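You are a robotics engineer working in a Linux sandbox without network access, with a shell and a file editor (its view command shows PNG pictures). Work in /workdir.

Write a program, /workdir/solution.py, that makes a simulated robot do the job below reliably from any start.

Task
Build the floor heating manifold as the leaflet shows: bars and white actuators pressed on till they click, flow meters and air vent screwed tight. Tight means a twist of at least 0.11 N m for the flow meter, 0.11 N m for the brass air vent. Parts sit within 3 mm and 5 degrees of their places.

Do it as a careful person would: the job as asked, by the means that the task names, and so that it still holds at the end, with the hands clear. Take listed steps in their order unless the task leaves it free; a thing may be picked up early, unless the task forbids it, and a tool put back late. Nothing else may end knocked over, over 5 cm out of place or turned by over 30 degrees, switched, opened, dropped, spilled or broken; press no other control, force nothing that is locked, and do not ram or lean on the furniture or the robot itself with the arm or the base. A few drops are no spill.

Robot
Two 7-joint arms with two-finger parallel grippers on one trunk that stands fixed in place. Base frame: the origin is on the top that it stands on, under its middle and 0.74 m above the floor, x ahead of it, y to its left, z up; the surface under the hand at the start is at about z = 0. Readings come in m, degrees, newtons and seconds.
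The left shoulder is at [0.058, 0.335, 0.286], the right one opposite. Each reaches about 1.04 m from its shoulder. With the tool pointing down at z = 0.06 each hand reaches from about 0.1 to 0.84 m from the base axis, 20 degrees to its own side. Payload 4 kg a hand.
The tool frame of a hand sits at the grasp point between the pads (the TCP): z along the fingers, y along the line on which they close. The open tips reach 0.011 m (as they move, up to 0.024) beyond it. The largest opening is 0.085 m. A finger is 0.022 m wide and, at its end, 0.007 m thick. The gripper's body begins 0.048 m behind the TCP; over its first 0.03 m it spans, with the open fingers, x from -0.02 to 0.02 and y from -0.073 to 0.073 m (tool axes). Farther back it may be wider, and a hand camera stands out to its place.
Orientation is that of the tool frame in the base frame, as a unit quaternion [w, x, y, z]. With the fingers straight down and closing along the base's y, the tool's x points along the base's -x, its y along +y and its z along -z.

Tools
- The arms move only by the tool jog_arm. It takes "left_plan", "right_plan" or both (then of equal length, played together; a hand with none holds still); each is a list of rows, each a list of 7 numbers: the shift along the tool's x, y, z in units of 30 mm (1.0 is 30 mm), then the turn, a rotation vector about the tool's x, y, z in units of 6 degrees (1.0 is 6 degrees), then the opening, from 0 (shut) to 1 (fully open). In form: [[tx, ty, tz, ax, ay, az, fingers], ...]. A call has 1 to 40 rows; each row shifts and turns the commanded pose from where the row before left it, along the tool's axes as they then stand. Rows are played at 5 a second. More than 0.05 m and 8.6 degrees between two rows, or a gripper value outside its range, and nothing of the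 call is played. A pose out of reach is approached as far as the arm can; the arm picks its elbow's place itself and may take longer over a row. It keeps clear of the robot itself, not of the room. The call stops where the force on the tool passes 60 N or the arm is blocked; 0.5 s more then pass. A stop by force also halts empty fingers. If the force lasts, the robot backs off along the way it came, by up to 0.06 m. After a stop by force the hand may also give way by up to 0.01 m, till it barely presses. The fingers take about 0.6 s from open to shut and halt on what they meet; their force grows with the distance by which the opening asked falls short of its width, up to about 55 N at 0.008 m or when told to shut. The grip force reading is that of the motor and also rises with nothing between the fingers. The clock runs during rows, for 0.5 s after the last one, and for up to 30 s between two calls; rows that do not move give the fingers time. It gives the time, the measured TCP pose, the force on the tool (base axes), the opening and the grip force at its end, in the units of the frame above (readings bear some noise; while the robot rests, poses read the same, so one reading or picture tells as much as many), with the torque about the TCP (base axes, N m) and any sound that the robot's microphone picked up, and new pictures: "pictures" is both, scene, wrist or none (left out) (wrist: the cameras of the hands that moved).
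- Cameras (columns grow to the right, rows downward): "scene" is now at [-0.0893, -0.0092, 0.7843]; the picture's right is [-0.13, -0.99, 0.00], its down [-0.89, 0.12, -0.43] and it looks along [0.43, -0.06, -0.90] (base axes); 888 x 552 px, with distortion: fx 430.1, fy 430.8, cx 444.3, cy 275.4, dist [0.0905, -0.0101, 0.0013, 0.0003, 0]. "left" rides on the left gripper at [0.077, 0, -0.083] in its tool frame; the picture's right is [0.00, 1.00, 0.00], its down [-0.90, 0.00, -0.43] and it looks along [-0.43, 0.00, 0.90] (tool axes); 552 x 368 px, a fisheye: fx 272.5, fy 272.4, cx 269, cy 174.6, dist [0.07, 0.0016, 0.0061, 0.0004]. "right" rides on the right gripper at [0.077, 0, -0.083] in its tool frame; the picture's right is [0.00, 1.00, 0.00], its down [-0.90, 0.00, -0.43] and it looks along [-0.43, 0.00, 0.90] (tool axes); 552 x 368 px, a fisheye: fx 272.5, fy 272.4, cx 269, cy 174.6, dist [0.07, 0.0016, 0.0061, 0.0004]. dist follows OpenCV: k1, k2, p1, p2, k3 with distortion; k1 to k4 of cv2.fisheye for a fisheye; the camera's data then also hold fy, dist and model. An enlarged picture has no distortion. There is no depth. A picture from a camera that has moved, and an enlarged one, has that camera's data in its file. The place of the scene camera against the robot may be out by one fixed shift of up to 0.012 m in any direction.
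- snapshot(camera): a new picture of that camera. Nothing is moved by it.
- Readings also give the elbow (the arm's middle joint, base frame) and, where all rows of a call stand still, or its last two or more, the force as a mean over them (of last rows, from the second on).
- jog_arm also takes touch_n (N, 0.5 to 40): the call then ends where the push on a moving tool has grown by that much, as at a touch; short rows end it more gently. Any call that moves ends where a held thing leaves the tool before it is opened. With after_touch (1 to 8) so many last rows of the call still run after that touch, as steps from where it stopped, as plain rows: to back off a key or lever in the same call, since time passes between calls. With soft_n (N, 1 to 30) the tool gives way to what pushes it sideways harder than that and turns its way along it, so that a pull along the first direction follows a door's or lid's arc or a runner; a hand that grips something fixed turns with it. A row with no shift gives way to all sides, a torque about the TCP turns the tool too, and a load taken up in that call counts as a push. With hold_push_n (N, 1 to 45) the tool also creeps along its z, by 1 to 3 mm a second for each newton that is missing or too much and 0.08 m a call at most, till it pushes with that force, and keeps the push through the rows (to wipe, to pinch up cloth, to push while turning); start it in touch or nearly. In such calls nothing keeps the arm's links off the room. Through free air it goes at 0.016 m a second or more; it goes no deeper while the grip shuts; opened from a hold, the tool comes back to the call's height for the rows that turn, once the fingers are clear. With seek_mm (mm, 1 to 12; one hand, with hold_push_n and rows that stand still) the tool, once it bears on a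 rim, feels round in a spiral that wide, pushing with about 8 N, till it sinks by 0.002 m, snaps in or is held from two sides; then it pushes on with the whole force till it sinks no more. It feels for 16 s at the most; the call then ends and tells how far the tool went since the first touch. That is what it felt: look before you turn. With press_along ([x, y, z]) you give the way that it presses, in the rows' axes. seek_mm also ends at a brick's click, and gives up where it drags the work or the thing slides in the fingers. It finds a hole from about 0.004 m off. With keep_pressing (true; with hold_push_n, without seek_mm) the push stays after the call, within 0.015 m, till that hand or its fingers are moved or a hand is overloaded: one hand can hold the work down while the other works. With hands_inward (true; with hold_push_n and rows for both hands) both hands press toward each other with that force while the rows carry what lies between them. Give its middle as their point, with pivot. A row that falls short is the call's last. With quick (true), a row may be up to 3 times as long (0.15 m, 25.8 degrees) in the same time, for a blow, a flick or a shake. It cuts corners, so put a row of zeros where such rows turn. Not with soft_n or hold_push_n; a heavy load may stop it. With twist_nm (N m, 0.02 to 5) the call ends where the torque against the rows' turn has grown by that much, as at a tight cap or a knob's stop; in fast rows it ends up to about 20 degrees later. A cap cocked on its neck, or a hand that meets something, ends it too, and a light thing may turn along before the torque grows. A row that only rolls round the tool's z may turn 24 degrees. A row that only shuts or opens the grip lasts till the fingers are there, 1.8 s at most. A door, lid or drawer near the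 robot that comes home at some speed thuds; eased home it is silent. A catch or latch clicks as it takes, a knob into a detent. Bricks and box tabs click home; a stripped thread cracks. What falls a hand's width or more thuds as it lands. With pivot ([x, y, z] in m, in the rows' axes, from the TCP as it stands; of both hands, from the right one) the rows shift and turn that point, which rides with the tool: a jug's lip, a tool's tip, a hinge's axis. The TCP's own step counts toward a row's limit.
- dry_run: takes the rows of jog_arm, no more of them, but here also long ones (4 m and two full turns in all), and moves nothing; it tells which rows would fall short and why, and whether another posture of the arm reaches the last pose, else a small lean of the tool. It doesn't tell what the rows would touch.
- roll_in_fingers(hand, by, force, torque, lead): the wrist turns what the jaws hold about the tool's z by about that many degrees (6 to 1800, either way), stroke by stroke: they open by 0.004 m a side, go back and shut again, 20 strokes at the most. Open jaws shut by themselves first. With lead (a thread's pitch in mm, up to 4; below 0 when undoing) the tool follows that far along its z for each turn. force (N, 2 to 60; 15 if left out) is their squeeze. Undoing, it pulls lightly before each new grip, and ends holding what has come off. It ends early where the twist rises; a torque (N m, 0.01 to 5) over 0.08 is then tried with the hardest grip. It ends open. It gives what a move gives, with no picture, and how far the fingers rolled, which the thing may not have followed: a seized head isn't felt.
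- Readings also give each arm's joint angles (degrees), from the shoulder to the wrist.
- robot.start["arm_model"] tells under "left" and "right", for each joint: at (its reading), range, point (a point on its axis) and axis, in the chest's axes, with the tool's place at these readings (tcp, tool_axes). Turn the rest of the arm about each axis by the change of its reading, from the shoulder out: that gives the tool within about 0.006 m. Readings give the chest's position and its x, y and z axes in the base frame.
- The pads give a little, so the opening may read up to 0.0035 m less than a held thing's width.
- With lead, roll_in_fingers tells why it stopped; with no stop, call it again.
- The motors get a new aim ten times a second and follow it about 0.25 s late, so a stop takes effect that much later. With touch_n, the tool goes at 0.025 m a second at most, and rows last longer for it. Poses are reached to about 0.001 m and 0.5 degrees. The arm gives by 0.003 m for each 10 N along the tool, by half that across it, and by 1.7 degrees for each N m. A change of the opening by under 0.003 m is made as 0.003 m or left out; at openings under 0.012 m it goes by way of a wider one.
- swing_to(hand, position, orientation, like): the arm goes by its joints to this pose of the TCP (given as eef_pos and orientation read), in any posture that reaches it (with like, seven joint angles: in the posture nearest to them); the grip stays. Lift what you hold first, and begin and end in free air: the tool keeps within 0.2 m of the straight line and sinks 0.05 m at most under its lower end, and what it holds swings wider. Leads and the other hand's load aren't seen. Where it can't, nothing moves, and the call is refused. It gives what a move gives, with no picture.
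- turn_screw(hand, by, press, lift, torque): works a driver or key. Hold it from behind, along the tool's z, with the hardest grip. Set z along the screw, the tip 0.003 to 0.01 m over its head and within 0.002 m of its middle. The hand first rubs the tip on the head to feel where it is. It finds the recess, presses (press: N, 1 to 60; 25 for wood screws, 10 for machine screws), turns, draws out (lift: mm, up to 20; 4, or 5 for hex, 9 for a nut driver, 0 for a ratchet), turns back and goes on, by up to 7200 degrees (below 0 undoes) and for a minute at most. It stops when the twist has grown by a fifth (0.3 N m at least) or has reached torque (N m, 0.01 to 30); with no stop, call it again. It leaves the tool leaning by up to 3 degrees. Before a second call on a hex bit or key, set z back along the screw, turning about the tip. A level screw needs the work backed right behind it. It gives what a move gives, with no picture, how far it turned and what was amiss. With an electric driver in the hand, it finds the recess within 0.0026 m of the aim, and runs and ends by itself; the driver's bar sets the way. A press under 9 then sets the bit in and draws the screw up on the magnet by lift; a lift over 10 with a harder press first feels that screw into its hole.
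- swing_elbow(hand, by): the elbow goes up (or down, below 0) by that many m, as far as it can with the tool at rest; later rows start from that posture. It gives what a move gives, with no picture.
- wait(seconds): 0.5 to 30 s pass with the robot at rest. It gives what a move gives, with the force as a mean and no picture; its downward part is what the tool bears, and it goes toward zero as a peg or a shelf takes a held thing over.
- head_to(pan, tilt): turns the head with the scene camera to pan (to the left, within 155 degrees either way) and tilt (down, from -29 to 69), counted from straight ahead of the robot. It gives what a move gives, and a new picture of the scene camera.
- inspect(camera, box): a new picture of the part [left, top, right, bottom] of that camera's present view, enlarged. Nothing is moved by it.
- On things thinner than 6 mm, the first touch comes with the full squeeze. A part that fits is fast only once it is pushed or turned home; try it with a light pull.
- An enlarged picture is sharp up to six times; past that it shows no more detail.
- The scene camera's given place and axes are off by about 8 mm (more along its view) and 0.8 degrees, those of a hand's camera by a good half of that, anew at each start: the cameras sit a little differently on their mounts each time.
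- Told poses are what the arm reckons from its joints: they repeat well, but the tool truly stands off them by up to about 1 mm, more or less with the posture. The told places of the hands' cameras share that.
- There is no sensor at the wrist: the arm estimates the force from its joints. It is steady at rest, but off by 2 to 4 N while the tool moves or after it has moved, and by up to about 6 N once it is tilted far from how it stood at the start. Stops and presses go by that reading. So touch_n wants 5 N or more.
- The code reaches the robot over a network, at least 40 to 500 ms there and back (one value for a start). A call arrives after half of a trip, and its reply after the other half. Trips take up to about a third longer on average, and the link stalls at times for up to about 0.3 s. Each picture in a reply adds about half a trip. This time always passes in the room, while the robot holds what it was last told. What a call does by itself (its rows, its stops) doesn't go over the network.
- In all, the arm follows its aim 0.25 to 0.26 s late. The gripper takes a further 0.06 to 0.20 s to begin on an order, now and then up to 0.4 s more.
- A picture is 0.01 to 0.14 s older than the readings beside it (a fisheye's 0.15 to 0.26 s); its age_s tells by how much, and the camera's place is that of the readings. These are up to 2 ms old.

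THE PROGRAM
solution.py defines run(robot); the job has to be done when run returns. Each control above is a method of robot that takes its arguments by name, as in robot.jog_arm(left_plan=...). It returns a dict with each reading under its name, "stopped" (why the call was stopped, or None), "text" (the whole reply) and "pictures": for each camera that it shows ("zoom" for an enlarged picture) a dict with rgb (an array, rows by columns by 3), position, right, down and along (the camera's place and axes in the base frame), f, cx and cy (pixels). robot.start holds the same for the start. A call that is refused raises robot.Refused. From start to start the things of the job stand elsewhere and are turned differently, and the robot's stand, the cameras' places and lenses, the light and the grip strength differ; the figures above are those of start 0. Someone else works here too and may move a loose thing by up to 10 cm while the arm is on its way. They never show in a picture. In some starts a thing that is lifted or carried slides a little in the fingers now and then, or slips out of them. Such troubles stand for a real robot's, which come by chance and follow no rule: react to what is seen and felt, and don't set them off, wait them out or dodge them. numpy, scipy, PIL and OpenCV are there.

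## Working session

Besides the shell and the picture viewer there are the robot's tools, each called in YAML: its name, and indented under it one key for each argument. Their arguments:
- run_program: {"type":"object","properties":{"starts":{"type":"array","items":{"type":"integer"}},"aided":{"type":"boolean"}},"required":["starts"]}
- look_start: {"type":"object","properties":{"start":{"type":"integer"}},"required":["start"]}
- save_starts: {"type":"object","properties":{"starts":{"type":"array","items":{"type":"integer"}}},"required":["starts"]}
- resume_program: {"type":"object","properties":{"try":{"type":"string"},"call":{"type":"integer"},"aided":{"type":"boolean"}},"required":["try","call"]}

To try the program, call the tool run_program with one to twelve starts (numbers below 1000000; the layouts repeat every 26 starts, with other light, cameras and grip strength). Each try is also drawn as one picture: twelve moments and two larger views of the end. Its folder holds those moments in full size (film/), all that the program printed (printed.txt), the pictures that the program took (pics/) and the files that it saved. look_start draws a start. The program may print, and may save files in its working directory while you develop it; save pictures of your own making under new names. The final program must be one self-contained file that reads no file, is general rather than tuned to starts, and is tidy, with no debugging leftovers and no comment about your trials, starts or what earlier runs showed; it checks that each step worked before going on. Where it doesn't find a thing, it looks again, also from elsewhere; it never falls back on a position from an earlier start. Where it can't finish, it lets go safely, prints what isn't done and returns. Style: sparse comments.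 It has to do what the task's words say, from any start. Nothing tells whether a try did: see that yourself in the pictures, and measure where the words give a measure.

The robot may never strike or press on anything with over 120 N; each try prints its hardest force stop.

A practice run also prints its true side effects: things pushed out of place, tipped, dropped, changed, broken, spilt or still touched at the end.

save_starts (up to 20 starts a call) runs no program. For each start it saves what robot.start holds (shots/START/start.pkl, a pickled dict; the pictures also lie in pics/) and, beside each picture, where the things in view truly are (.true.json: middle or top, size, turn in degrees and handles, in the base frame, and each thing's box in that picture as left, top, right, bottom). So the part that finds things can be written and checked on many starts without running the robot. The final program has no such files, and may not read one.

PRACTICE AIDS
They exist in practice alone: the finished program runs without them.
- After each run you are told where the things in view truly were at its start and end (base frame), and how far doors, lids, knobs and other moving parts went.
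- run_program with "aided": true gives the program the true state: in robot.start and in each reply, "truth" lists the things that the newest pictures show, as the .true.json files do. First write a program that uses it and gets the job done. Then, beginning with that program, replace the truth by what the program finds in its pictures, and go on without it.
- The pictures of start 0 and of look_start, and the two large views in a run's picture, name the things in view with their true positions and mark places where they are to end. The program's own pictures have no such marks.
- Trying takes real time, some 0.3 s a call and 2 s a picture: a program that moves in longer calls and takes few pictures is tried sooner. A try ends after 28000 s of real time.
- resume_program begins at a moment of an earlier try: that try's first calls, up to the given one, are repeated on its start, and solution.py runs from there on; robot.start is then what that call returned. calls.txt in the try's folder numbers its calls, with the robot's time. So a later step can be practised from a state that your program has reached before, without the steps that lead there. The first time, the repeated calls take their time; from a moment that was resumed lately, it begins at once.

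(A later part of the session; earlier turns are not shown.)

```bash
cd /workdir; cat dev/p4_vision.py
```

```text
# ---------------------------------------------------------------- pictures

def ramp(x, zero, one):
    return np.clip((x - zero) / (one - zero), 0, 1)


def sample(image, uv):
    flat = uv.reshape(len(uv), -1, 2).astype(np.float32)
    values = cv2.remap(image, flat, None, cv2.INTER_LINEAR, borderMode=cv2.BORDER_REPLICATE)
    return values.reshape(*uv.shape[:-1], *image.shape[2:])


class View:
    """One picture with its lens and its pose, and how much each pixel looks like each telling colour."""

    def __init__(self, picture, correction=np.eye(4), robot=()):
        self.told = pose(picture['position'], frame(picture['along'], picture['down']))
        self.T = self.told @ correction
        self.f = np.array([picture['f'], picture.get('fy', picture['f'])])
        self.centre = np.array([picture['cx'], picture['cy']])
        self.model, self.dist, self.robot = picture.get('model'), picture.get('dist'), list(robot)
        rgb = cv2.GaussianBlur(np.asarray(picture['rgb'], np.float32), (0, 0), 0.7)
        self.shape = rgb.shape[:2]
        few = rgb[::4, ::4].reshape(-1, 3)
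        plain = few[(few.min(1) > 0.7 * few.max(1)) & (few.max(1) > 50)]
        self.rgb = rgb / (np.median(plain, 0) if len(plain) else np.full(3, 128, np.float32))
        self.log = np.log(self.rgb + 0.25)
        hue, saturation, value = cv2.split(cv2.cvtColor(self.rgb, cv2.COLOR_RGB2HSV))
        saturation *= value / (value + 0.04)
        grey = ramp(saturation, 0.25, 0.15)
        light = self.rgb.mean(2)
        small = cv2.resize(np.where((grey > 0.5) & (light > 0.5), light, 1), None, fx=1 / 8, fy=1 / 8, interpolation=cv2.INTER_AREA)
        window = 2 * int(min(self.f[0] / 60, 60)) + 1
        around = cv2.medianBlur(np.clip(small * 100, 0, 255).astype(np.uint8), window)
        light = light / cv2.resize(around.astype(np.float32) / 100, self.shape[::-1])

        def tint(middle, spread, least):
            return ramp(np.abs((hue - middle + 180) % 360 - 180), spread + 8, spread) * ramp(saturation, least - 0.15, least)

        yellow = tint(42, 14, 0.38)
        self.colours = np.stack([tint(358, 10, 0.5), tint(218, 18, 0.45), yellow, yellow, grey * ramp(light, 1.06, 1.22),
                                 ramp(saturation, 0.45, 0.3) * ramp(light, 0.85, 0.6), 0 * grey])
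        self.golden = hue / 4.5 + saturation / 0.17

    @property
    def eye(self):
        return self.T[:3, 3]

    def bend(self, x):
        r2 = (x * x).sum(-1, keepdims=True)
        if self.model == 'fisheye':
            r = np.sqrt(r2) + 1e-12
            t = np.arctan(r)
            return x / r * t * np.polyval([*self.dist[::-1], 1], t * t)
        if self.model:
            k1, k2, p1, p2, k3 = self.dist
            a, b, r2 = x[..., :1], x[..., 1:], np.minimum(r2, 3)
            skew = np.concatenate([2 * p1 * a * b + p2 * (r2 + 2 * a * a), p1 * (r2 + 2 * b * b) + 2 * p2 * a * b], -1)
            return x * np.polyval([k3, k2, k1, 1], r2) + skew
        return x

    def project(self, X, T=None):
        c = apply(inverse(self.T if T is None else T), X)
        return self.bend(c[..., :2] / np.maximum(c[..., 2:], 1e-3)) * self.f + self.centre

    def rays(self, uv):
        seen = (np.asarray(uv, float) - self.centre) / self.f
        x = seen.copy()
        for _ in range(25 if self.model else 0):
            x += seen - self.bend(x)
        return unit(np.concatenate([x, np.ones_like(x[..., :1])], -1) @ self.T[:3, :3].T)

    def at_height(self, uv, z):
        rays = self.rays(uv)
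        return self.eye + rays * (z - self.eye[2]) / np.minimum(rays[..., 2:], -1e-3)

    def shows(self, uv, margin=2):
        return (uv > margin).all(-1) & (uv < np.array(self.shape[::-1]) - margin - 1).all(-1)

    def pixel(self, point):
        """The width of a pixel at that point, in m."""
        return np.linalg.norm(point - self.eye) / self.f[0]

    def normals(self, P, across):
        uv = self.project(P)
        along = unit(self.project(P + 1e-4 * np.cross(across, unit(P - self.eye))) - uv)
        normal = along[:, ::-1] * [1, -1]
        return uv, normal * np.sign(((self.project(P + 1e-4 * across) - uv) * normal).sum(1, keepdims=True))

    def cover(self, bodies, grow):
        mask = np.zeros(self.shape, np.uint8)
        for solids, T in bodies:
            for solid in solids:
                S = T @ solid.T
                P = solid.skin(max(solid.size / 4, 5 * MM))
                P = apply(S, P + grow * np.sign(P))
                P = P[unit(P - self.eye) @ self.T[:3, 2] > 0.3]
                if len(P) > 2:
                    cv2.fillConvexPoly(mask, cv2.convexHull(np.round(self.project(P)).astype(np.int32)), 1)
        return mask > 0

    def tell_brass_from(self, wood):
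        """Over these bodies, only what is more golden than their wood counts as brass."""
        mask = self.cover(wood, 3 * MM) & (self.colours[WOOD] > 0)
        if mask.any():
            self.colours[BRASS][mask] *= ramp(self.golden[mask] - np.percentile(self.golden[mask], 30), 0.7, 1.3)

    def relief(self, hidden):
        """Compact patches that are rich in sharp edges, unlike the bare table and its soft shadows."""
        pixel = self.pixel(self.at_height(np.array(self.shape[::-1]) / 2, 0))
        fine, gaps, thin = (cv2.getStructuringElement(cv2.MORPH_ELLIPSE, (2 * round(max(1, r * MM / pixel)) + 1,) * 2) for r in (1, 11, 9))
        edges = (cv2.morphologyEx(self.log[..., 1], cv2.MORPH_GRADIENT, fine) > 0.06) & ~hidden
        filled = cv2.morphologyEx(edges.astype(np.uint8), cv2.MORPH_CLOSE, gaps) & ~hidden
        return cv2.morphologyEx(filled, cv2.MORPH_OPEN, thin) > 0

    def contrast(self, uv, normal, sides, depth):
        """For each outline point: how well the colours on its two sides match, and its telling colours."""
        first, second = np.minimum(sides % SHADE, NONE)
        like = np.where(first == WOOD, BRASS, first) == np.where(second == WOOD, BRASS, second)
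        H, W = self.shape
        step = (normal * depth).reshape(len(uv), *[1] * (uv.ndim - 2), 2)
        a, b = (np.clip(np.round(uv + s * step), 0, [W - 1, H - 1]).astype(int) for s in (1, -1))
        a, b = (p[..., 1] * W + p[..., 0] for p in (a, b))
        maps = self.colours.reshape(len(self.colours), -1)
        first, second = (c.reshape(len(uv), *[1] * (uv.ndim - 2)) for c in (first, second))
        match = np.stack([maps[first, a] - maps[first, b], maps[second, b] - maps[second, a]])
        return match, np.where(like, NONE, np.stack([first.ravel(), second.ravel()]))

    def slope(self, uv, normal, width):
        step = (normal * width).reshape(len(uv), *[1] * (uv.ndim - 2), 2)
        return np.linalg.norm(sample(self.log, uv + step) - sample(self.log, uv - step), axis=-1)


def judge(view, P, across, sides, shifts, depth):
    """How well the picture bears out an outline at each of the shifts (pixels), from 0 to 1."""
    uv, normal = view.normals(P, across)
    seen = view.shows(uv + shifts.mean(0)) & (sides[0] % SHADE != sides[1] % SHADE)
    if seen.sum() < 12:
        return np.zeros(len(shifts))
    uv, normal = uv[seen, None] + shifts, normal[seen]
    depth = max(1.0, depth / view.pixel(P.mean(0)))
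    match, colours = view.contrast(uv, normal, sides[:, seen], depth)
    edge = view.slope(uv, normal, depth) - 0.5 * view.slope(uv, normal[:, ::-1] * [1, -1], depth)
    score, weight = 6 * ramp(edge, 0.03, 0.2).mean(0), 6
    for colour in range(NONE):
        mine = colours == colour
        if mine.any():
            share = min(np.sqrt(mine.sum()), 5) * (0.5 if colour == DARK else 1)
            score, weight = score + share * match[mine].mean(0), weight + share
    return score / weight * min(1, seen.mean() + 0.3)


def search(views, kind, poses, offsets, depth, others=(), colour=None, best=3):
    """The best few of the poses, each tried at all the offsets."""
    found = []
    for T in poses:
        middle, scores = apply(T, kind.middle), np.zeros(len(offsets))
        for view in views:
            marks = outline(kind.looks(T), T, view.eye, kind.step * 1.5, others)
            if len(marks[0]) > 12 and (colour is None or (marks[2] % SHADE == colour).any()):
                scores += judge(view, *marks, view.project(middle + offsets) - view.project(middle), depth)
        found.append((scores.max(), pose(offsets[scores.argmax()]) @ T))
    found.sort(key=lambda item: -item[0])
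    picks = []
    for score, T in found:
        if len(picks) < best and all(apart(kind, T, other) > 0.3 * kind.size for _, other in picks):
            picks.append((score, T))
    return picks


def apart(kind, A, B):
    """How far the thing's points lie apart at two poses; a round part may spin about its axis."""
    P = np.array([[0, 0, 0], 2 * kind.middle * EZ]) if kind.spins else kind.skin[::9]
    return np.linalg.norm(apply(A, P) - apply(B, P), axis=1).max()


def find_edges(view, kind, T, reach, others):
    P, across, sides = outline(kind.looks(T), T, view.eye, kind.step * 0.6, [*view.robot, *others])
    uv, normal = view.normals(P, across)
    seen = view.shows(uv, 4)
    if not seen.any():
        return P[seen], uv[seen], normal[seen]
    P, uv, normal, sides = P[seen], uv[seen], normal[seen], sides[:, seen]
    pixel = view.pixel(P.mean(0))
    reach, width = max(reach / pixel, 1.5), max(0.7, reach / pixel / 12)
    offsets = np.linspace(-reach, reach, 2 * int(2 * reach / width) + 1)
    line = uv[:, None] + offsets[:, None] * normal[:, None]
    along = 2 * width * normal[:, None, ::-1] * [1, -1]
    slope = sum(view.slope(line + k * along, normal, width) for k in (-1, 0, 1)) / 3
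    match, _ = view.contrast(line, normal, sides, max(1.5, MM / pixel))
    peak = (slope[:, 1:-1] >= slope[:, :-2]) & (slope[:, 1:-1] > slope[:, 2:]) & (slope[:, 1:-1] > 0.025)
    merit = np.sqrt(slope) * np.exp(1.2 * match.sum(0) - (offsets / reach) ** 2)
    rows, k = np.arange(len(P)), (merit[:, 1:-1] * peak).argmax(1) + 1
    a, b, c = (slope[rows, k + i] for i in (-1, 0, 1))
    offset = offsets[k] + (offsets[1] - offsets[0]) * (c - a) / np.maximum(2 * (2 * b - a - c), 1e-9)
    good = peak.any(1)
    return P[good], (uv + offset[:, None] * normal)[good], normal[good]


def fit(views, kind, T, freedom, reaches, others=(), axes=np.eye(3), lens=np.zeros(6)):
    """Moves the thing till its outline lies on the edges in the views. freedom and lens give the likely size (mm, degrees)
    of the corrections to its pose and to the camera's. The views' poses are corrected in place."""
    spread = np.concatenate([freedom, lens]) * np.tile(np.repeat([MM, np.radians(1)], 3), 2)
    free = np.flatnonzero(spread)
    centre, cameras, x = pose(apply(T, kind.middle), axes), [view.T for view in views], np.zeros(12)

    def placed(x):
        return centre @ twist(x[:6]) @ inverse(centre) @ T

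    for reach in reaches:
        rows, weights, limits = [], [], []
        for view, camera in zip(views, cameras):
            P, uv, normal = find_edges(view, kind, placed(x), reach * MM, others)
            if len(P) < 6:
                continue
            own, pixel = apply(inverse(placed(x)), P), view.pixel(P.mean(0))
            nudged = [x, *(x + 0.01 * spread * np.eye(12)[free])]
            misses = np.array([((view.project(apply(placed(y), own), camera @ twist(y[6:])) - uv) * normal).sum(1) for y in nudged])
            noise = max(0.25 * MM / pixel, 0.4)
            rows.append(np.vstack([misses[0], (misses[1:] - misses[0]) / 0.01]).T / noise)
            weights.append(np.full(len(P), min(1, 40 / len(P))))
            limits.append(np.full(len(P), max(1, reach * MM / pixel / noise / 4)))
        if not rows:
            break
        rows, weights, limits = np.vstack(rows), np.concatenate(weights), np.concatenate(limits)
        miss, J, step = rows[:, 0], rows[:, 1:], np.zeros(len(free))
        for _ in range(6):
            w = weights / (limits ** 2 + (miss + J @ step) ** 2)
            step = -np.linalg.solve(J.T @ (w[:, None] * J) + np.eye(len(free)), J.T @ (w * miss) + x[free] / spread[free])
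        x[free] += step * spread[free]
        for view, camera in zip(views, cameras):
            view.T = camera @ twist(x[6:])
    return placed(x)


def rate(view, kind, T, others=()):
    """How well the view bears out the thing at this pose, and the share of its outline that can be seen."""
    marks = outline(kind.looks(T), T, view.eye, kind.step * 0.6, [*view.robot, *others])
    whole = len(outline(kind.looks(T), T, view.eye, kind.step * 0.6)[0])
    if len(marks[0]) < 12:
        return 0.0, 0.0
    return judge(view, *marks, np.zeros((1, 2)), 1.6 * MM)[0], view.shows(view.project(marks[0])).sum() / whole


def rate_all(views, kind, T, others):
    scores, shares = np.transpose([rate(view, kind, T, others) for view in views])
    return scores @ shares / max(shares.sum(), 1.5)


def blobs(view, mask, height, area):
    """Patches of the mask that have about that area (mm squared) and lie over the table, the likeliest first."""
    mask = cv2.morphologyEx(mask.astype(np.uint8), cv2.MORPH_CLOSE, np.ones((3, 3)))
    _, _, stats, middles = cv2.connectedComponentsWithStats(mask)
    points = view.at_height(middles, height)
    size = stats[:, 4] * (np.linalg.norm(points - view.eye, axis=1) / view.f[0] / MM) ** 2 / area
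    keep = (size > 0.2) & (size < 3) & (np.abs(points[:, 0] - 0.3) < 0.42) & (np.abs(points[:, 1]) < 0.85)
    keep[0] = False
    return middles[keep][np.argsort(np.abs(np.log(size[keep])))]


def grid(reach, step, a=EX, b=EY):
    k = np.arange(-reach, reach + step / 2, step) * MM
    return (k[:, None, None] * a + k[None, :, None] * b).reshape(-1, 3)


def recognise(view, kind, colour, spot, uv, level=0.0):
    """The best resting pose of that kind with its telling spot at that pixel, and its score."""
    slack = max(2.5 * MM, kind.size / 25)
    poses = []
    for rest in kind.rests:
        upright = kind.spins and abs(rest[2, 2]) > 0.9
        for yaw in [0] if upright else np.linspace(0, 360, int(2.2 * kind.size / slack) + 1, endpoint=False):
            T = pose(EZ * level) @ turned(EZ, yaw) @ rest
            at = apply(T, spot)
            poses.append(pose(view.at_height(uv, at[2]) - at) @ T)
    best = 0.0, None
    for score, T in search([view], kind, poses, grid(3 * slack / MM, slack / MM), slack, colour=colour):
        if score > 0.15:
            T = fit([view], kind, T, [10, 10, 0, 0, 0, 10], slack / MM * np.array([2.5, 2, 1.2, 0.7]))
            best = max(best, (rate(view, kind, T)[0], T), key=lambda item: item[0])
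    return best


def attitudes(kind):
    if kind.spins:
        return [turned(EZ, yaw) @ turned(EY, tilt) for tilt in range(7, 180, 15)
                for yaw in np.linspace(0, 360, int(24 * np.sin(np.radians(tilt))) + 1, endpoint=False)]
    return [turned(EZ, yaw) @ turned(EY, pitch) @ turned(EX, roll)
            for yaw in range(0, 360, 6) for pitch in (-15, 0, 15) for roll in range(-160, 161, 40)]


def recognise_askew(views, kind, uv, others):
    """The best pose of that kind, at any tilt and height, with its telling spot at that pixel of the first view, and its score."""
    first, slack, (colour, spot) = views[0], max(2.5 * MM, kind.size / 25), kind.spots[0]
    poses = [pose(first.at_height(uv, 0.045)) @ R @ pose(-spot) for R in attitudes(kind)]
    best = 0.0, None
    for _, T in search([first], kind, poses, grid(4 * slack / MM, slack / MM), slack, colour=colour, best=5):
        middle = apply(T, kind.middle)
        ray = unit(middle - first.eye)
        pivot = pose(middle, frame(ray, np.cross(ray, T[:3, 2 * kind.spins])))
        pitched = [pivot @ turned(EY, pitch) @ inverse(pivot) @ T for pitch in range(-30, 31, 5)]
        for _, start in search(views[1:], kind, pitched, np.arange(-60, 41, 2)[:, None] * MM * ray, slack, others, best=2):
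            found = fit(views, kind, start, np.full(6, 10), slack / MM * np.array([3, 2.5, 2, 1.5, 1, 0.7, 0.4]), others)
            best = max(best, (rate_all(views, kind, found, others), found), key=lambda item: item[0])
    return best


def left_edge(view):
    """The y of the table's left edge, the nearest long line that runs straight ahead; None if there is none."""
    x, y = np.meshgrid(np.arange(-0.05, 0.68, 0.005), np.arange(0.33, 0.85, 0.002))
    hidden = view.cover(view.robot, 8 * MM)
    steps = []
    for slant in np.radians([-1.5, -0.75, 0, 0.75, 1.5]):
        uv = view.project(np.stack([x, y + slant * (x - 0.3), 0 * x], -1))
        seen = view.shows(uv) & (sample(hidden.astype(np.float32), uv) == 0)
        colour, seen = sample(view.log, uv), seen[6:] & seen[:-6]
        change = colour[6:] - colour[:-6]
        change = np.concatenate([change[..., 1:2], 3 * (change[..., :1] - change[..., 2:])], -1)
        steps.append([np.linalg.norm(np.median(row[ok], 0)) if ok.sum() > 40 else 0 for row, ok in zip(change, seen)])
    steps = np.max(steps, 0)
    if steps.max() < 0.04:
        return None
    first = np.argmax(steps > max(0.04, 0.4 * steps.max()))
    return y[3 + first + steps[first:first + 8].argmax(), 0]
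```

```bash
cd /workdir; cat tmp/t_ups.py; echo ------; cat tmp/t_ups2.py; echo -----; cat dev/hook.py
```

```text
exec(open('/workdir/dev/replay.py').read())
KINDS={k.name:k for k in PARTS}
def load(run):
    rec,V=pickle.load(open(f'/workdir/runs/{run}/rec.pkl','rb'));return rec,{o['n']:o for o in V}
def restore(rec,o):
    class R: pass
    R.start=unpack(rec[0][2]);R.Refused=Refused
    j=Job(R);j.board,j.leaflet,j.fitted=o['board'],o['leaflet'],STEPS[:o['fitted']]
    for r in rec[1:o['n']+1]:
        if not isinstance(r[2],str): j.link.state.update({k:v for k,v in r[2].items() if k!='pictures'})
    for h in j.hands: d=o['hands'][h.side];h.correction,h.kind,h.held=d['correction'],KINDS.get(d['kind']),d['held']
    p=dict(o['pic']);p['rgb']=cv2.imdecode(p['rgb'],1);hand=([h for h in j.hands if h.side==o['side']]+[None])[0]
    if hand: hand.picture=lambda *a:dict(p,position=(o['T']@inverse(hand.correction))[:3,3])
    else: j.link.call=lambda *a,**k:{'pictures':{'scene':p}}
    v=_view(j,hand);v.T=o['T'].copy();return j,v
if __name__=='__main__':
    rec,V=load('029_start5006');t=[t for t in V[1293]['truth'] if t['tilt']>170][0];print(t)
    T=pose(t['centre'])@turned(EY,180)@pose(-ACTUATOR.middle);ims=[]
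    for n,o in V.items():
        if n<391 or n>1302: continue
        if n>600 and n<1280: continue
        j,v=restore(rec,o);s,sh=rate(v,ACTUATOR,T)
        if sh>.5:
            F=fit([v],ACTUATOR,T,[3,3,0,0,0,0],[5,3,2,1.2]);print(n,o['by'],f'px {v.pixel(T[:3,3])*1000:.2f} lean {angle(v.eye-T[:3,3],EZ):.0f} score {rate(v,ACTUATOR,F)[0]:.2f}',(F-T)[:3,3]*1000)
            u=v.project(np.array(t['centre']));r=int(.05/v.pixel(T[:3,3]));crop=lambda im:cv2.resize(cv2.getRectSubPix(im,(2*r,2*r),tuple(u)),(190,190))
            ims.append(np.vstack([crop(np.ascontiguousarray(v.picture[...,::-1])),crop(classes(v))]))
    mont(ims,8)
------
exec(open('/workdir/tmp/t_ups.py').read().split("if __name__")[0])
rec,V=load('029_start5006');t=[t for t in V[1293]['truth'] if t['tilt']>170][0]
T=pose(t['centre'])@turned(EY,180)@pose(-ACTUATOR.middle);ims=[]
for n in (400,443,493,496,516,539,592,1283,1288,1291,1300,1302):
    o=V[n];j,v=restore(rec,o);j.edge=.63
    F=fit([v],ACTUATOR,T,[3,3,0,0,0,0],[5,3,2,1.2])
    hid=v.cover([*v.robot,(LEAFLET.solids,j.leaflet),*j.manifold()],5*MM);t0=time.time();m=v.relief(hid);dt=time.time()-t0
    b=blobs(v,m,.03,1200);b=[p for p in v.at_height(b,.03) if j.on_table(p) and p[0]>0]
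    print(n,o['by'],f'score {rate(v,ACTUATOR,F)[0]:.2f} {dt:.2f}s',[((p-t['centre'])[:2]*1000).round().tolist() for p in b])
    im=np.ascontiguousarray(v.picture[...,::-1]);im[m]=im[m]//2+np.uint8([0,0,120]);im[hid]//=2;ims.append(cv2.resize(im,None,fx=260/im.shape[0],fy=260/im.shape[0]))
mont(ims,4)
-----


# ---- dev hook
import pickle, time, traceback, os, sys
np.set_printoptions(suppress=True, precision=1, linewidth=220)
_NAMES = {'red manifold bar': RED_BAR, 'blue manifold bar': BLUE_BAR, 'flow meter': METER, 'valve actuator': ACTUATOR, 'brass air vent': VENT}
_REC, _TRUTH, _JOB = [], [[]], []
def _pack(r):
    r = dict(r)
    if r.get('pictures'):
        r['pictures'] = {c: {**p, 'rgb': cv2.imencode('.png', np.asarray(p['rgb']), [cv2.IMWRITE_PNG_COMPRESSION, 1])[1]} for c, p in r['pictures'].items()}
    return r
class _Spy:
    def __init__(s, robot):
        s.robot, s.start, s.Refused = robot, robot.start, robot.Refused
        _REC.append(('start', {}, _pack(robot.start)))
    def __getattr__(s, name):
        def f(**k):
            try: r = getattr(s.robot, name)(**k)
            except s.Refused as e:
                _REC.append((name, k, str(e))); print(f'      [{len(_REC)-1}] refused', name, str(e)[:100]); raise
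            _REC.append((name, k, _pack(r)))
            if r.get('pictures') and 'truth' in r: _TRUTH[0] = r['truth']
            odd = [l[:170] for l in r.get('text', '').split('\n') if l.startswith(('stopped', 'heard', 'fingers rolled')) or 'leant' in l or 'out of reach' in l or 'left the' in l]
            if odd: print(f'      [{len(_REC)-1}]', name, *odd)
            return r
        return f
def _err(kind, T):
    m = apply(T, kind.middle if kind.spins else [-.005, 0, .001])
    c = [t for t in _TRUTH[0] if _NAMES.get(t['name']) is kind]
    if not c: return ''
    t = min(c, key=lambda t: np.linalg.norm(t['centre'] - m))
    return f"err {(m - t['centre']) * 1000} tilt {angle(T[:3, 2], EZ):.1f}/{t['tilt']}"
def _wrap(cls, name, after):
    f = getattr(cls, name)
    def g(self, *a, **k):
        t = time.process_time()
        try: r = f(self, *a, **k)
        except Trouble as e:
            print(f'  [{len(_REC)-1}] {name} FAILED {e}'); raise
        text = after(self, r, *a, **k)
        if text is not None: print(f"  [{len(_REC)-1}] {self.link.state.get('time_s', 0):.0f}s cpu {time.process_time()-t:.1f} {name} {text}")
        return r
    setattr(cls, name, g)
def _held(h): return f'{h.side} w {h.width*1000:.1f} p {h.held[:3,3]*1000} axis {np.degrees(h.held[:3,2] if h.kind.spins else h.held[:3,0])}' if h.kind else 'empty'
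_wrap(Bench, 'observe', lambda s, r, v: ''.join(f"\n        {t.kind.name} {t.score:.2f} {'close' if t.close else ''} {t.middle*1000} {_err(t.kind, t.T)}" for t in s.loose if v.pixel(np.array([.3,0,0])) > 1.5*MM and v.eye[2] > .7 or np.linalg.norm(t.middle[:2] - v.at_height(np.array(v.shape[::-1])/2, 0)[:2]) < .15))
_wrap(Bench, 'locate', lambda s, r, v, k, *a: f'{k.name} {r[:3,3]*1000} score {rate(v, k, r)[0]:.2f} edge {s.edge}')
_wrap(Bench, 'calibrate', lambda s, r, h, d: f'{h.side} {h.correction[:3,3]*1000} {np.degrees(rotvec(h.correction))*10}/10 board {s.board[:3,3]*1000} {np.degrees(rotvec(s.board))[2]:.2f}')
_wrap(Bench, 'set_up', lambda s, r: f'scene {s.scene_correction[:3,3]*1000} {np.degrees(rotvec(s.scene_correction))}')
_wrap(Bench, 'travel', lambda s, r, h, w: f'{h.side} {h.T[:3,3]*1000} z {h.T[:3,2]*10} q {h.q.round()} cost {w[0][0]:.2f} n {len(w)}' if os.path.exists('/workdir/dev/verbose') else None)
_wrap(Job, 'approach', lambda s, r, h, t, g, v: f'{t.kind.name} {_err(t.kind, t.T)} F {h.reading("wrist_force")}')
_wrap(Job, 'grip', lambda s, r, *a: _held(r))
_wrap(Job, 'check_held', lambda s, r, h, more=(): f'{_held(h)} score {rate(r, h.kind, h.T @ h.held)[0]:.2f} {_err(h.kind, h.T @ h.held)}')
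_wrap(Job, 'hand_over', lambda s, r, h: r and f'{_held(r)} at {r.T[:3,3]*1000}')
_wrap(Job, 'put_down', lambda s, r, h: f'{h.T[:3,3]*1000}')
_wrap(Job, 'refit_board', lambda s, r, *a: f'{(r[:3,3]-s.board[:3,3])*1000}')
_wrap(Job, 'set_on', lambda s, r, h, seat: f'{h.side} over seat {((h.T @ h.held)[:3,3]-r[:3,3])*1000} F {h.reading("wrist_force")} q {h.q.round()}')
_wrap(Job, 'press', lambda s, r, h: f'{r} z {(h.T @ h.held if h.kind else h.T)[2,3]*1000:.1f} F {h.reading("wrist_force")}')
_wrap(Job, 'start_thread', lambda s, r, h, t: f'{(h.T[:3,3]-t[:3,3])*1000} q {h.q.round()}')
_wrap(Job, 'tighten', lambda s, r, h, k: f'{h.T[:3,3]*1000} q {h.q.round()}')
_wrap(Job, 'on_seat', lambda s, r, kind, seat: 'NONE' if r is None else f'score {r.score:.2f} lift {(r.T - s.board @ seat)[2,3]*1000:.1f} {_err(kind, r.T)}')
_wrap(Job, 'build', lambda s, r: f'======== {s.fitted[-1][0].name} DONE rolled {s.rolled}')
_OUT, _view = [], Bench.view
def _noted(s, hand=None, target=None, radius=0):
    v = _view(s, hand, target, radius); r = _REC[-1][2]
    _OUT.append(dict(n=len(_REC)-1, by=sys._getframe(1).f_code.co_name, side=hand and hand.side, pic=list(r['pictures'].values())[0], T=v.T.copy(), truth=r.get('truth'), board=s.board, leaflet=s.leaflet, fitted=len(s.fitted), pan=s.link.state['head pan, tilt'][0],
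       hands={h.side: dict(T=h.T, q=h.q, width=h.width, kind=h.kind and h.kind.name, held=h.held, mount=h.mount, correction=h.correction) for h in s.hands}))
    return v
Bench.view = _noted
_run, _print, _LOG = run, print, []
def run(robot):
    global print
    t = time.time()
    if type(robot).__name__ != 'Replay':
        def print(*a):
            line = ' '.join(map(str, a)); _LOG.append(line)
            if not line.startswith(' '): _print(f'[{len(_REC)-1}]', line)
    try: _run(_Spy(robot))
    except Exception:
        print(traceback.format_exc())
    finally:
        print(f'calls {len(_REC)-1} cpu {time.process_time():.0f} wall {time.time()-t:.0f}')
        if type(robot).__name__ != 'Replay':
            open('log.txt', 'w').write('\n'.join(_LOG)); pickle.dump((_REC, _OUT), open('rec.pkl', 'wb'))
_wrap(Bench, 'examine', lambda s, r, kind, p, *a: f'{kind.name} at {p*1000} ' + ('NONE' if r is None else f'score {r.score:.2f} {(r.middle - s.board[:3,3])*1000} {_err(kind, r.T)}'))
_wrap(Job, 'shove', lambda s, r, t, b: f'{t.kind.name} to {t.middle*1000}')
_travel0, _STUCK = Bench.travel, []
def _travel1(s, hand, ways):
    try: return _travel0(s, hand, ways)
    except Trouble as e:
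        if 'no way' in str(e):
            m = s.mover(hand)
            print('   STUCK from', sys._getframe(1).f_code.co_name, hand.side, 'ways', len(ways), 'q', hand.q.round(), 'gap', m.arm_gap(np.array([hand.q]))*1000, m.tool_gap(hand.T[None])*1000)
            _STUCK.append(dict(n=len(_REC)-1, by=sys._getframe(1).f_code.co_name, side=hand.side, ways=ways, board=s.board, leaflet=s.leaflet, edge=s.edge, fitted=len(s.fitted), loose=[(t.kind.name, t.T) for t in s.loose],
               state={k: v for k, v in s.link.state.items() if k != 'pictures'}, hands={h.side: dict(kind=h.kind and h.kind.name, held=h.held, home=h.home, opening=h.opening) for h in s.hands}))
            if type(s.link.robot.robot).__name__ != 'Replay': pickle.dump((_REC[0][2], _STUCK), open('stuck.pkl', 'wb'))
        raise
Bench.travel = _travel1
_wrap(Bench, 'confirm', lambda s, r, t, h: f'{t.kind.name} {t.score:.2f} at {t.middle*1000} ' + ('NONE' if r is None else f'-> {r.score:.2f}'))
```

```bash
cd /workdir; grep -n 'rests' dev/p*.py | cut -c1-200; sed -n 215,360p dev/p5_plan.py
```

```text
dev/p3_shapes.py:146:    def __init__(self, name, solids, rests, spots, area, step, widths=(0, 0), spins=False):
dev/p3_shapes.py:153:        self.rests = [pose(-EZ * apply(T, skin(solids, 4 * MM))[:, 2].min()) @ T for T in rests]
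dev/p3_shapes.py:179:    rests = [turned(EX, 80), turned(EX, -80), np.eye(4)]
dev/p3_shapes.py:180:    return Kind(name, solids, rests, [(colour, (-109, 0, 26))], 350, 5, (30, 30))
dev/p4_vision.py:272:    for rest in kind.rests:
dev/p5_plan.py:333:        off = min(abs(angle(up, EZ) - angle(rest[2, :3], EZ)) if kind.spins else angle(up, rest[2, :3]) for rest in kind.rests)
dev/p7_job.py:142:            patches = blobs(view, (view.colours[colour] > 0.5) & ~hidden, apply(kind.rests[0], at)[2], kind.area)
dev/p7_job.py:531:        """Lets the held part down towards that pose of the tool till it rests, and lets go of it."""
    if kind.spins:
        axis, depths, ways = EZ, ((13, 0), (10, 0.1), (7.5, 0.4), (5, 1.5)), round_ways(T, 37, 20)
    else:
        axis, depths, ways = EX, ((11, 0), (8, 0.5), (5, 1.5)), [(way, 0) for way in (EY, -EY, EZ, -EZ) if T[2, :3] @ way < -0.5]
    grasps = []
    for (way, a), pitch, flip, (b, spot), (depth, c) in itertools.product(ways, range(-45, 46, 15), (1, -1), enumerate(spots), depths):
        z = way * np.cos(np.radians(pitch)) + axis * np.sin(np.radians(pitch))
        G = pose(axis * spot * MM + (depth * MM - tips(kind.width)) * z, frame(z, flip * np.cross(way, axis)))
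        end_on = max(0, abs(G[2, :3] @ [-0.6, 0, 0.8]) - 0.7) / 0.2
        grasps.append((G, a + 0.4 * b + c + (pitch / 28) ** 2 + kind.spins * (0.4 * (G[2, 0] > 0) + end_on ** 2)))
    return grasps


def nips(kind, T):
    """Tool poses at all headings in the frame of a round part that lies at T, with their costs, grouped by the width between
    the fingers. A part that lies slantwise between them may turn as they shut."""
    middle, level, found = apply(T, kind.middle), T[:3, 2] * [1, 1, 0], {}
    points = apply(T, skin(kind.solids, 2 * MM)) - middle
    for heading, pitch, aside in itertools.product(range(0, 360, 10), (0, -6, 6, -13, 13, -22, 22, -33, 33, -45, 45), range(-9, 10, 3)):
        R = frame(-EZ, turn(EZ, heading) @ (level + 0.02 * EY)) @ turn(EY, pitch)
        across = points[np.abs(points @ R[:, 0] - aside * MM) < 11 * MM] @ R[:, 1]
        width, slant = np.ptp(across) // (3 * MM) * 3 * MM, level @ level * np.sin(np.radians(2 * heading)) ** 2
        for depth, cost in ((11, 0), (7.5, 0.3), (4.5, 1)):
            G = pose(middle + R @ [aside * MM, (across.min() + across.max()) / 2, depth * MM - tips(width)], R)
            found.setdefault(width, []).append((inverse(T) @ G, cost + 3 * slant + (pitch / 30) ** 2 + abs(aside) / 6))
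    return [(grasps, width) for width, grasps in found.items()]


def roomy_grasps(kind, T, grasps, width, bodies):
    """Those grasps of the part at T that leave the fingers room: tool pose, width, opening and cost."""
    poses, costs, best = T @ np.array([G for G, _ in grasps]), np.array([cost for _, cost in grasps]), {}
    keep = (poses[:, 2, 2] < -0.55) & (hand_gap(poses, width, [TABLE]) > 2.2 * MM)
    keep[keep] = clearance(carried(poses[keep], hand_points(round(width / MM))[0][::11]), 0, bodies, TIGHT) >= TIGHT
    if not kind.spins:
        keep &= hand_gap(poses, width + 4 * MM, [(kind.solids, T)]) > 1.2 * MM
    poses, costs = poses[keep], costs[keep]
    shut = hand_gap(poses, width, bodies, 7 * MM)
    poses, costs, shut = (values[shut > TIGHT] for values in (poses, costs, shut))
    for play, extra in ((20, 0), (12, 0.3), (7, 1.2)):
        opening = width + play * MM
        gaps = np.minimum(hand_gap(poses, opening, bodies, 7 * MM), shut)
        for G, gap_, cost in zip(poses, gaps, costs + extra + 5 * (1 - gaps / (7 * MM)) ** 2):
            key = tuple(np.round(G[:3, :3], 2).ravel()), 0 if kind.spins else round((inverse(T) @ G)[0, 3], 2)
            if gap_ > TIGHT and cost < best.get(key, [np.inf])[-1]:
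                best[key] = G, width, opening, cost
    return sorted(best.values(), key=lambda choice: choice[-1])


def handy_grasps(kind, T, bodies):
    """Grasps from which the part can be fitted, at once or after a handover."""
    if T[2, 2] > 0.75:
        grasps = fitting_grasps(kind, [turn(EZ, a) @ EY for a in range(0, 360, 30)])
        return roomy_grasps(kind, T, grasps, kind.top_width, bodies)
    found = []
    for G, width, opening, cost in roomy_grasps(kind, T, side_grasps(kind, T, (12, 8) if kind.spins else (-25, 25)), kind.width, bodies)[:36]:
        found += [(G, width, opening, cost + extra) for _, extra in takings(kind, inverse(G) @ T)[:1]]
    return found


def spare_grasps(kind, T, bodies):
    """Grasps that only serve to lay the part in a better place."""
    if kind.spins:
        ways = [*nips(kind, T), (side_grasps(kind, T, (24, 12)), kind.width), (side_grasps(kind, T, [38]), kind.top_width)]
    else:
        ways = [(side_grasps(kind, T, (-25, 25, -70, 75)), kind.width)]
    found = [(*choice, cost + 5) for grasps, width in ways for *choice, cost in roomy_grasps(kind, T, grasps, width, bodies)]
    return sorted(found, key=lambda choice: choice[-1])[:150]


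def slides(kind, T, bodies):
    """The best few shifts that bring the part at T freely to a roomier place, with their costs; lengthwise is best."""
    axis, lengths, found = T[:3, 2 * kind.spins], np.arange(0, 0.3, 0.015), []
    for way in (turn(EZ, yaw) @ EX for yaw in range(0, 360, 10)):
        shifts = lengths[:, None] * way
        gaps = clearance(apply(T, kind.skin) + 4 * MM * EZ + shifts[:, None], 0, bodies)
        middles = apply(T, kind.middle) + shifts
        costs = lengths / 0.1 - clearance(middles[:, None], kind.width / 2, bodies, 0.05) / 0.01
        costs += (np.cross(axis, way)[2] / 0.4) ** 2 + (((middles[:, :2] - [0.28, 0]) / [0.15, 0.45]) ** 2).sum(1)
        costs[(np.minimum.accumulate(gaps) < min(gaps[0], 0) - 2 * MM) | (lengths < 0.04)] = np.inf
        found.append((shifts[costs.argmin()], costs.min()))
    return sorted((item for item in found if item[1] < np.inf), key=lambda item: item[1])[:6]


def pushes(kind, T, bodies):
    """Ways to make these slides with shut fingers: the tool's pose behind the part, its shift from there, and the cost."""
    points, middle, found = apply(T, kind.skin), apply(T, kind.middle), []
    for (shift, cost), (R, lean, _) in itertools.product(slides(kind, T, bodies), tool_leans()):
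        way = unit(shift)
        G = pose(middle + way * (((points - middle) @ way).min() - 0.025) - tips(0) * R[:, 2], R)
        G = shifted(G, (points[:, 2].min() - apply(G, hand_points(0)[0])[:, 2].min()) * EZ)
        found += [(shifted(G, z * MM * EZ), shift + 0.02 * way, cost + (lean / 30) ** 2 + z / 10) for z in (4, 15)]
    starts = np.array([G for G, _, _ in found]).reshape(-1, 4, 4)
    gaps = np.minimum(*(hand_gap(shifted(starts, -back * starts[:, :3, 2]), 0, [(kind.solids, T)]) for back in (0, 0.03)))
    return list(itertools.compress(found, gaps > 4 * MM))


def takings(kind, held):
    """Fitting grasps (in the giver's tool frame) that the other hand can take of a part held at that pose, with costs."""
    across = held[1, :3]
    found = []
    for G, cost in fitting_grasps(kind, [across, -across]):
        B = held @ G
        coming = shifted([B] * 4, -B[:3, 2] * np.array([[0], [0.012], [0.03], [0.06]]))
        leaving = shifted([B] * 4, EZ * np.array([[0], [0.012], [0.03], [0.06]]))
        giver = hand_body(np.eye(4), kind.width)
        room = min(hand_gap(coming, kind.top_width + 16 * MM, [giver]).min(), hand_gap(B, kind.top_width, [giver])[0],
                   hand_gap(leaving, kind.top_width, [hand_body(np.eye(4), kind.width + 14 * MM)]).min())
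        if room > 2.5 * MM:
            found.append((B, cost + 3 * (1 - min(room / (8 * MM if kind.spins else 16 * MM), 1)) ** 2))
    return sorted(found, key=lambda item: item[1])


def layings(kind, held, width):
    """Tool poses that lay the held part on the table at the origin, as near to a resting pose as they can, with costs."""
    found = []
    for tilt in range(-45, 46, 3):
        G = pose(R=frame(-EZ, EY)) @ turned(EY, tilt)
        up = (G @ held)[2, :3]
        off = min(abs(angle(up, EZ) - angle(rest[2, :3], EZ)) if kind.spins else angle(up, rest[2, :3]) for rest in kind.rests)
        part, fingers = apply(G @ held, kind.skin)[:, 2].min(), apply(G, hand_points(round(width / MM))[0])[:, 2].min() - 3 * MM
        place = -apply(G @ held, kind.middle) * [1, 1, 0] - min(part, fingers) * EZ
        found.append((shifted(G, place), off / 6 + (tilt / 35) ** 2 + max(0, part - fingers) / (3 * MM)))
    return sorted(found, key=lambda item: item[1])[:8:3]


def meetings(B, towards, places):
    """Poses of the giver's tool for a handover to a tool at B (in its frame), with costs; towards is the taker's side."""
    own = pose(R=frame(EZ + B[:3, 2], EZ - B[:3, 2]))
    found = []
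    for (place, cost), heading, lean in itertools.product(places, (0, -25, 25), (0, -15, 15)):
        R = turn(EZ, heading) @ turn(EX, lean) @ frame(-EZ, towards * EY)
        found.append((pose(place, R) @ inverse(own), cost + (heading / 50) ** 2 + (lean / 30) ** 2))
    return found


def tool_leans():
    """Attitudes of the tool that point down, more or less, with their leans and headings (degrees)."""
    leans = [(0, 0), *itertools.product((20, 38), range(0, 360, 60))]
    return [(turn(turn(EZ, side) @ EY, lean) @ turn(EZ, heading) @ frame(-EZ, -EY), lean, heading)
            for lean, side in leans for heading in range(0, 360, 45)]


def viewpoints(target, mount, distance):
    """Tool poses that aim the hand's camera at the target, with the lean of its view and its heading (degrees)."""
    return [(pose(target - distance * R[:, 2] - R @ turn(EY, 12) @ mount, R @ turn(EY, 12)), lean, heading)
            for R, lean, heading in tool_leans()]
```

```bash
cd /workdir; grep -v 'travel\|refit_board\|observe $' runs/029_start5006/log.txt | awk -F'[][]' '{n=$2+0; if (n>=1270 && n<=1420) print}' | grep -v '^        ' | cut -c1-190 | head -60
```

```text
  [1283] 3411s cpu 6.6 examine actuator at [  38.6 -123.5   30. ] NONE
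  [1293] 3430s cpu 7.0 examine actuator at [  59.1 -239.9   30. ] score 0.44 [-233.5 -219.7   24.4] err [-11.1   3.9  -1.6] tilt 143.8/180
  [1302] 3461s cpu 0.3 approach actuator err [-6.3  1.  -1.6] tilt 143.8/180 F [0.4 1.8 2.3]
  [1304] 3466s cpu 12.3 grip right w 40.9 p [-12.   -0.   15.6] axis [57.3 -0.   0. ]
  [1307] 3468s cpu 0.4 check_held right w 40.9 p [-15.5  -0.2  11.8] axis [50.6 -0.3 26.8] score 0.38 err [ 3.1 -2.7 -0.9] tilt 169.5/179
  [1320] 3513s cpu 0.4 check_held right w 39.2 p [-12.2  -0.3   5.6] axis [45.8  0.4 34.5] score 0.61 err [-1.2  0.3 -0.8] tilt 68.0/68
  [1331] 3532s cpu 1.3 check_held right w 39.2 p [-12.1  -0.7   5.5] axis [45.8  0.9 34.4] score 0.61 err [-0.3  0.4  0.2] tilt 67.9/68
  [1341] 3554s cpu 12.2 hand_over left w 39.2 p [-0.  -0.  57.1] axis [  0.    0.  -57.3] at [243.1 313.3 118.6]
  [1346] 3564s cpu 0.4 check_held left w 39.2 p [-0.5 -0.  57.3] axis [  0.5   0.1 -57.3] score 0.65 err [-0.3  0.9  0.6] tilt 0.4/0
  [1348] 3566s cpu 0.3 check_held left w 39.2 p [-0.4 -0.1 57.2] axis [  0.4   0.2 -57.3] score 0.65 err [-1.1  0.6  0.7] tilt 0.2/0
      [1350] jog_arm stopped in row 5 (left hand): the force on the tool changed by as much as was asked; the commanded pose now lies on the row's line, as far along as the tool got
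  [1350] 3570s cpu 1.3 set_on left over seat [0.2 0.1 1.8] F [-2.8 -2.   1.5] q [ 43.  29. -26. 110.  17.  45.  42.]
      [1351] jog_arm heard: snap
  [1352] 3574s cpu 0.0 press True z 66.8 F [-2.9 -1.7  2. ]
  [1354] 3576s cpu 42.8 build ======== actuator DONE rolled 0
```

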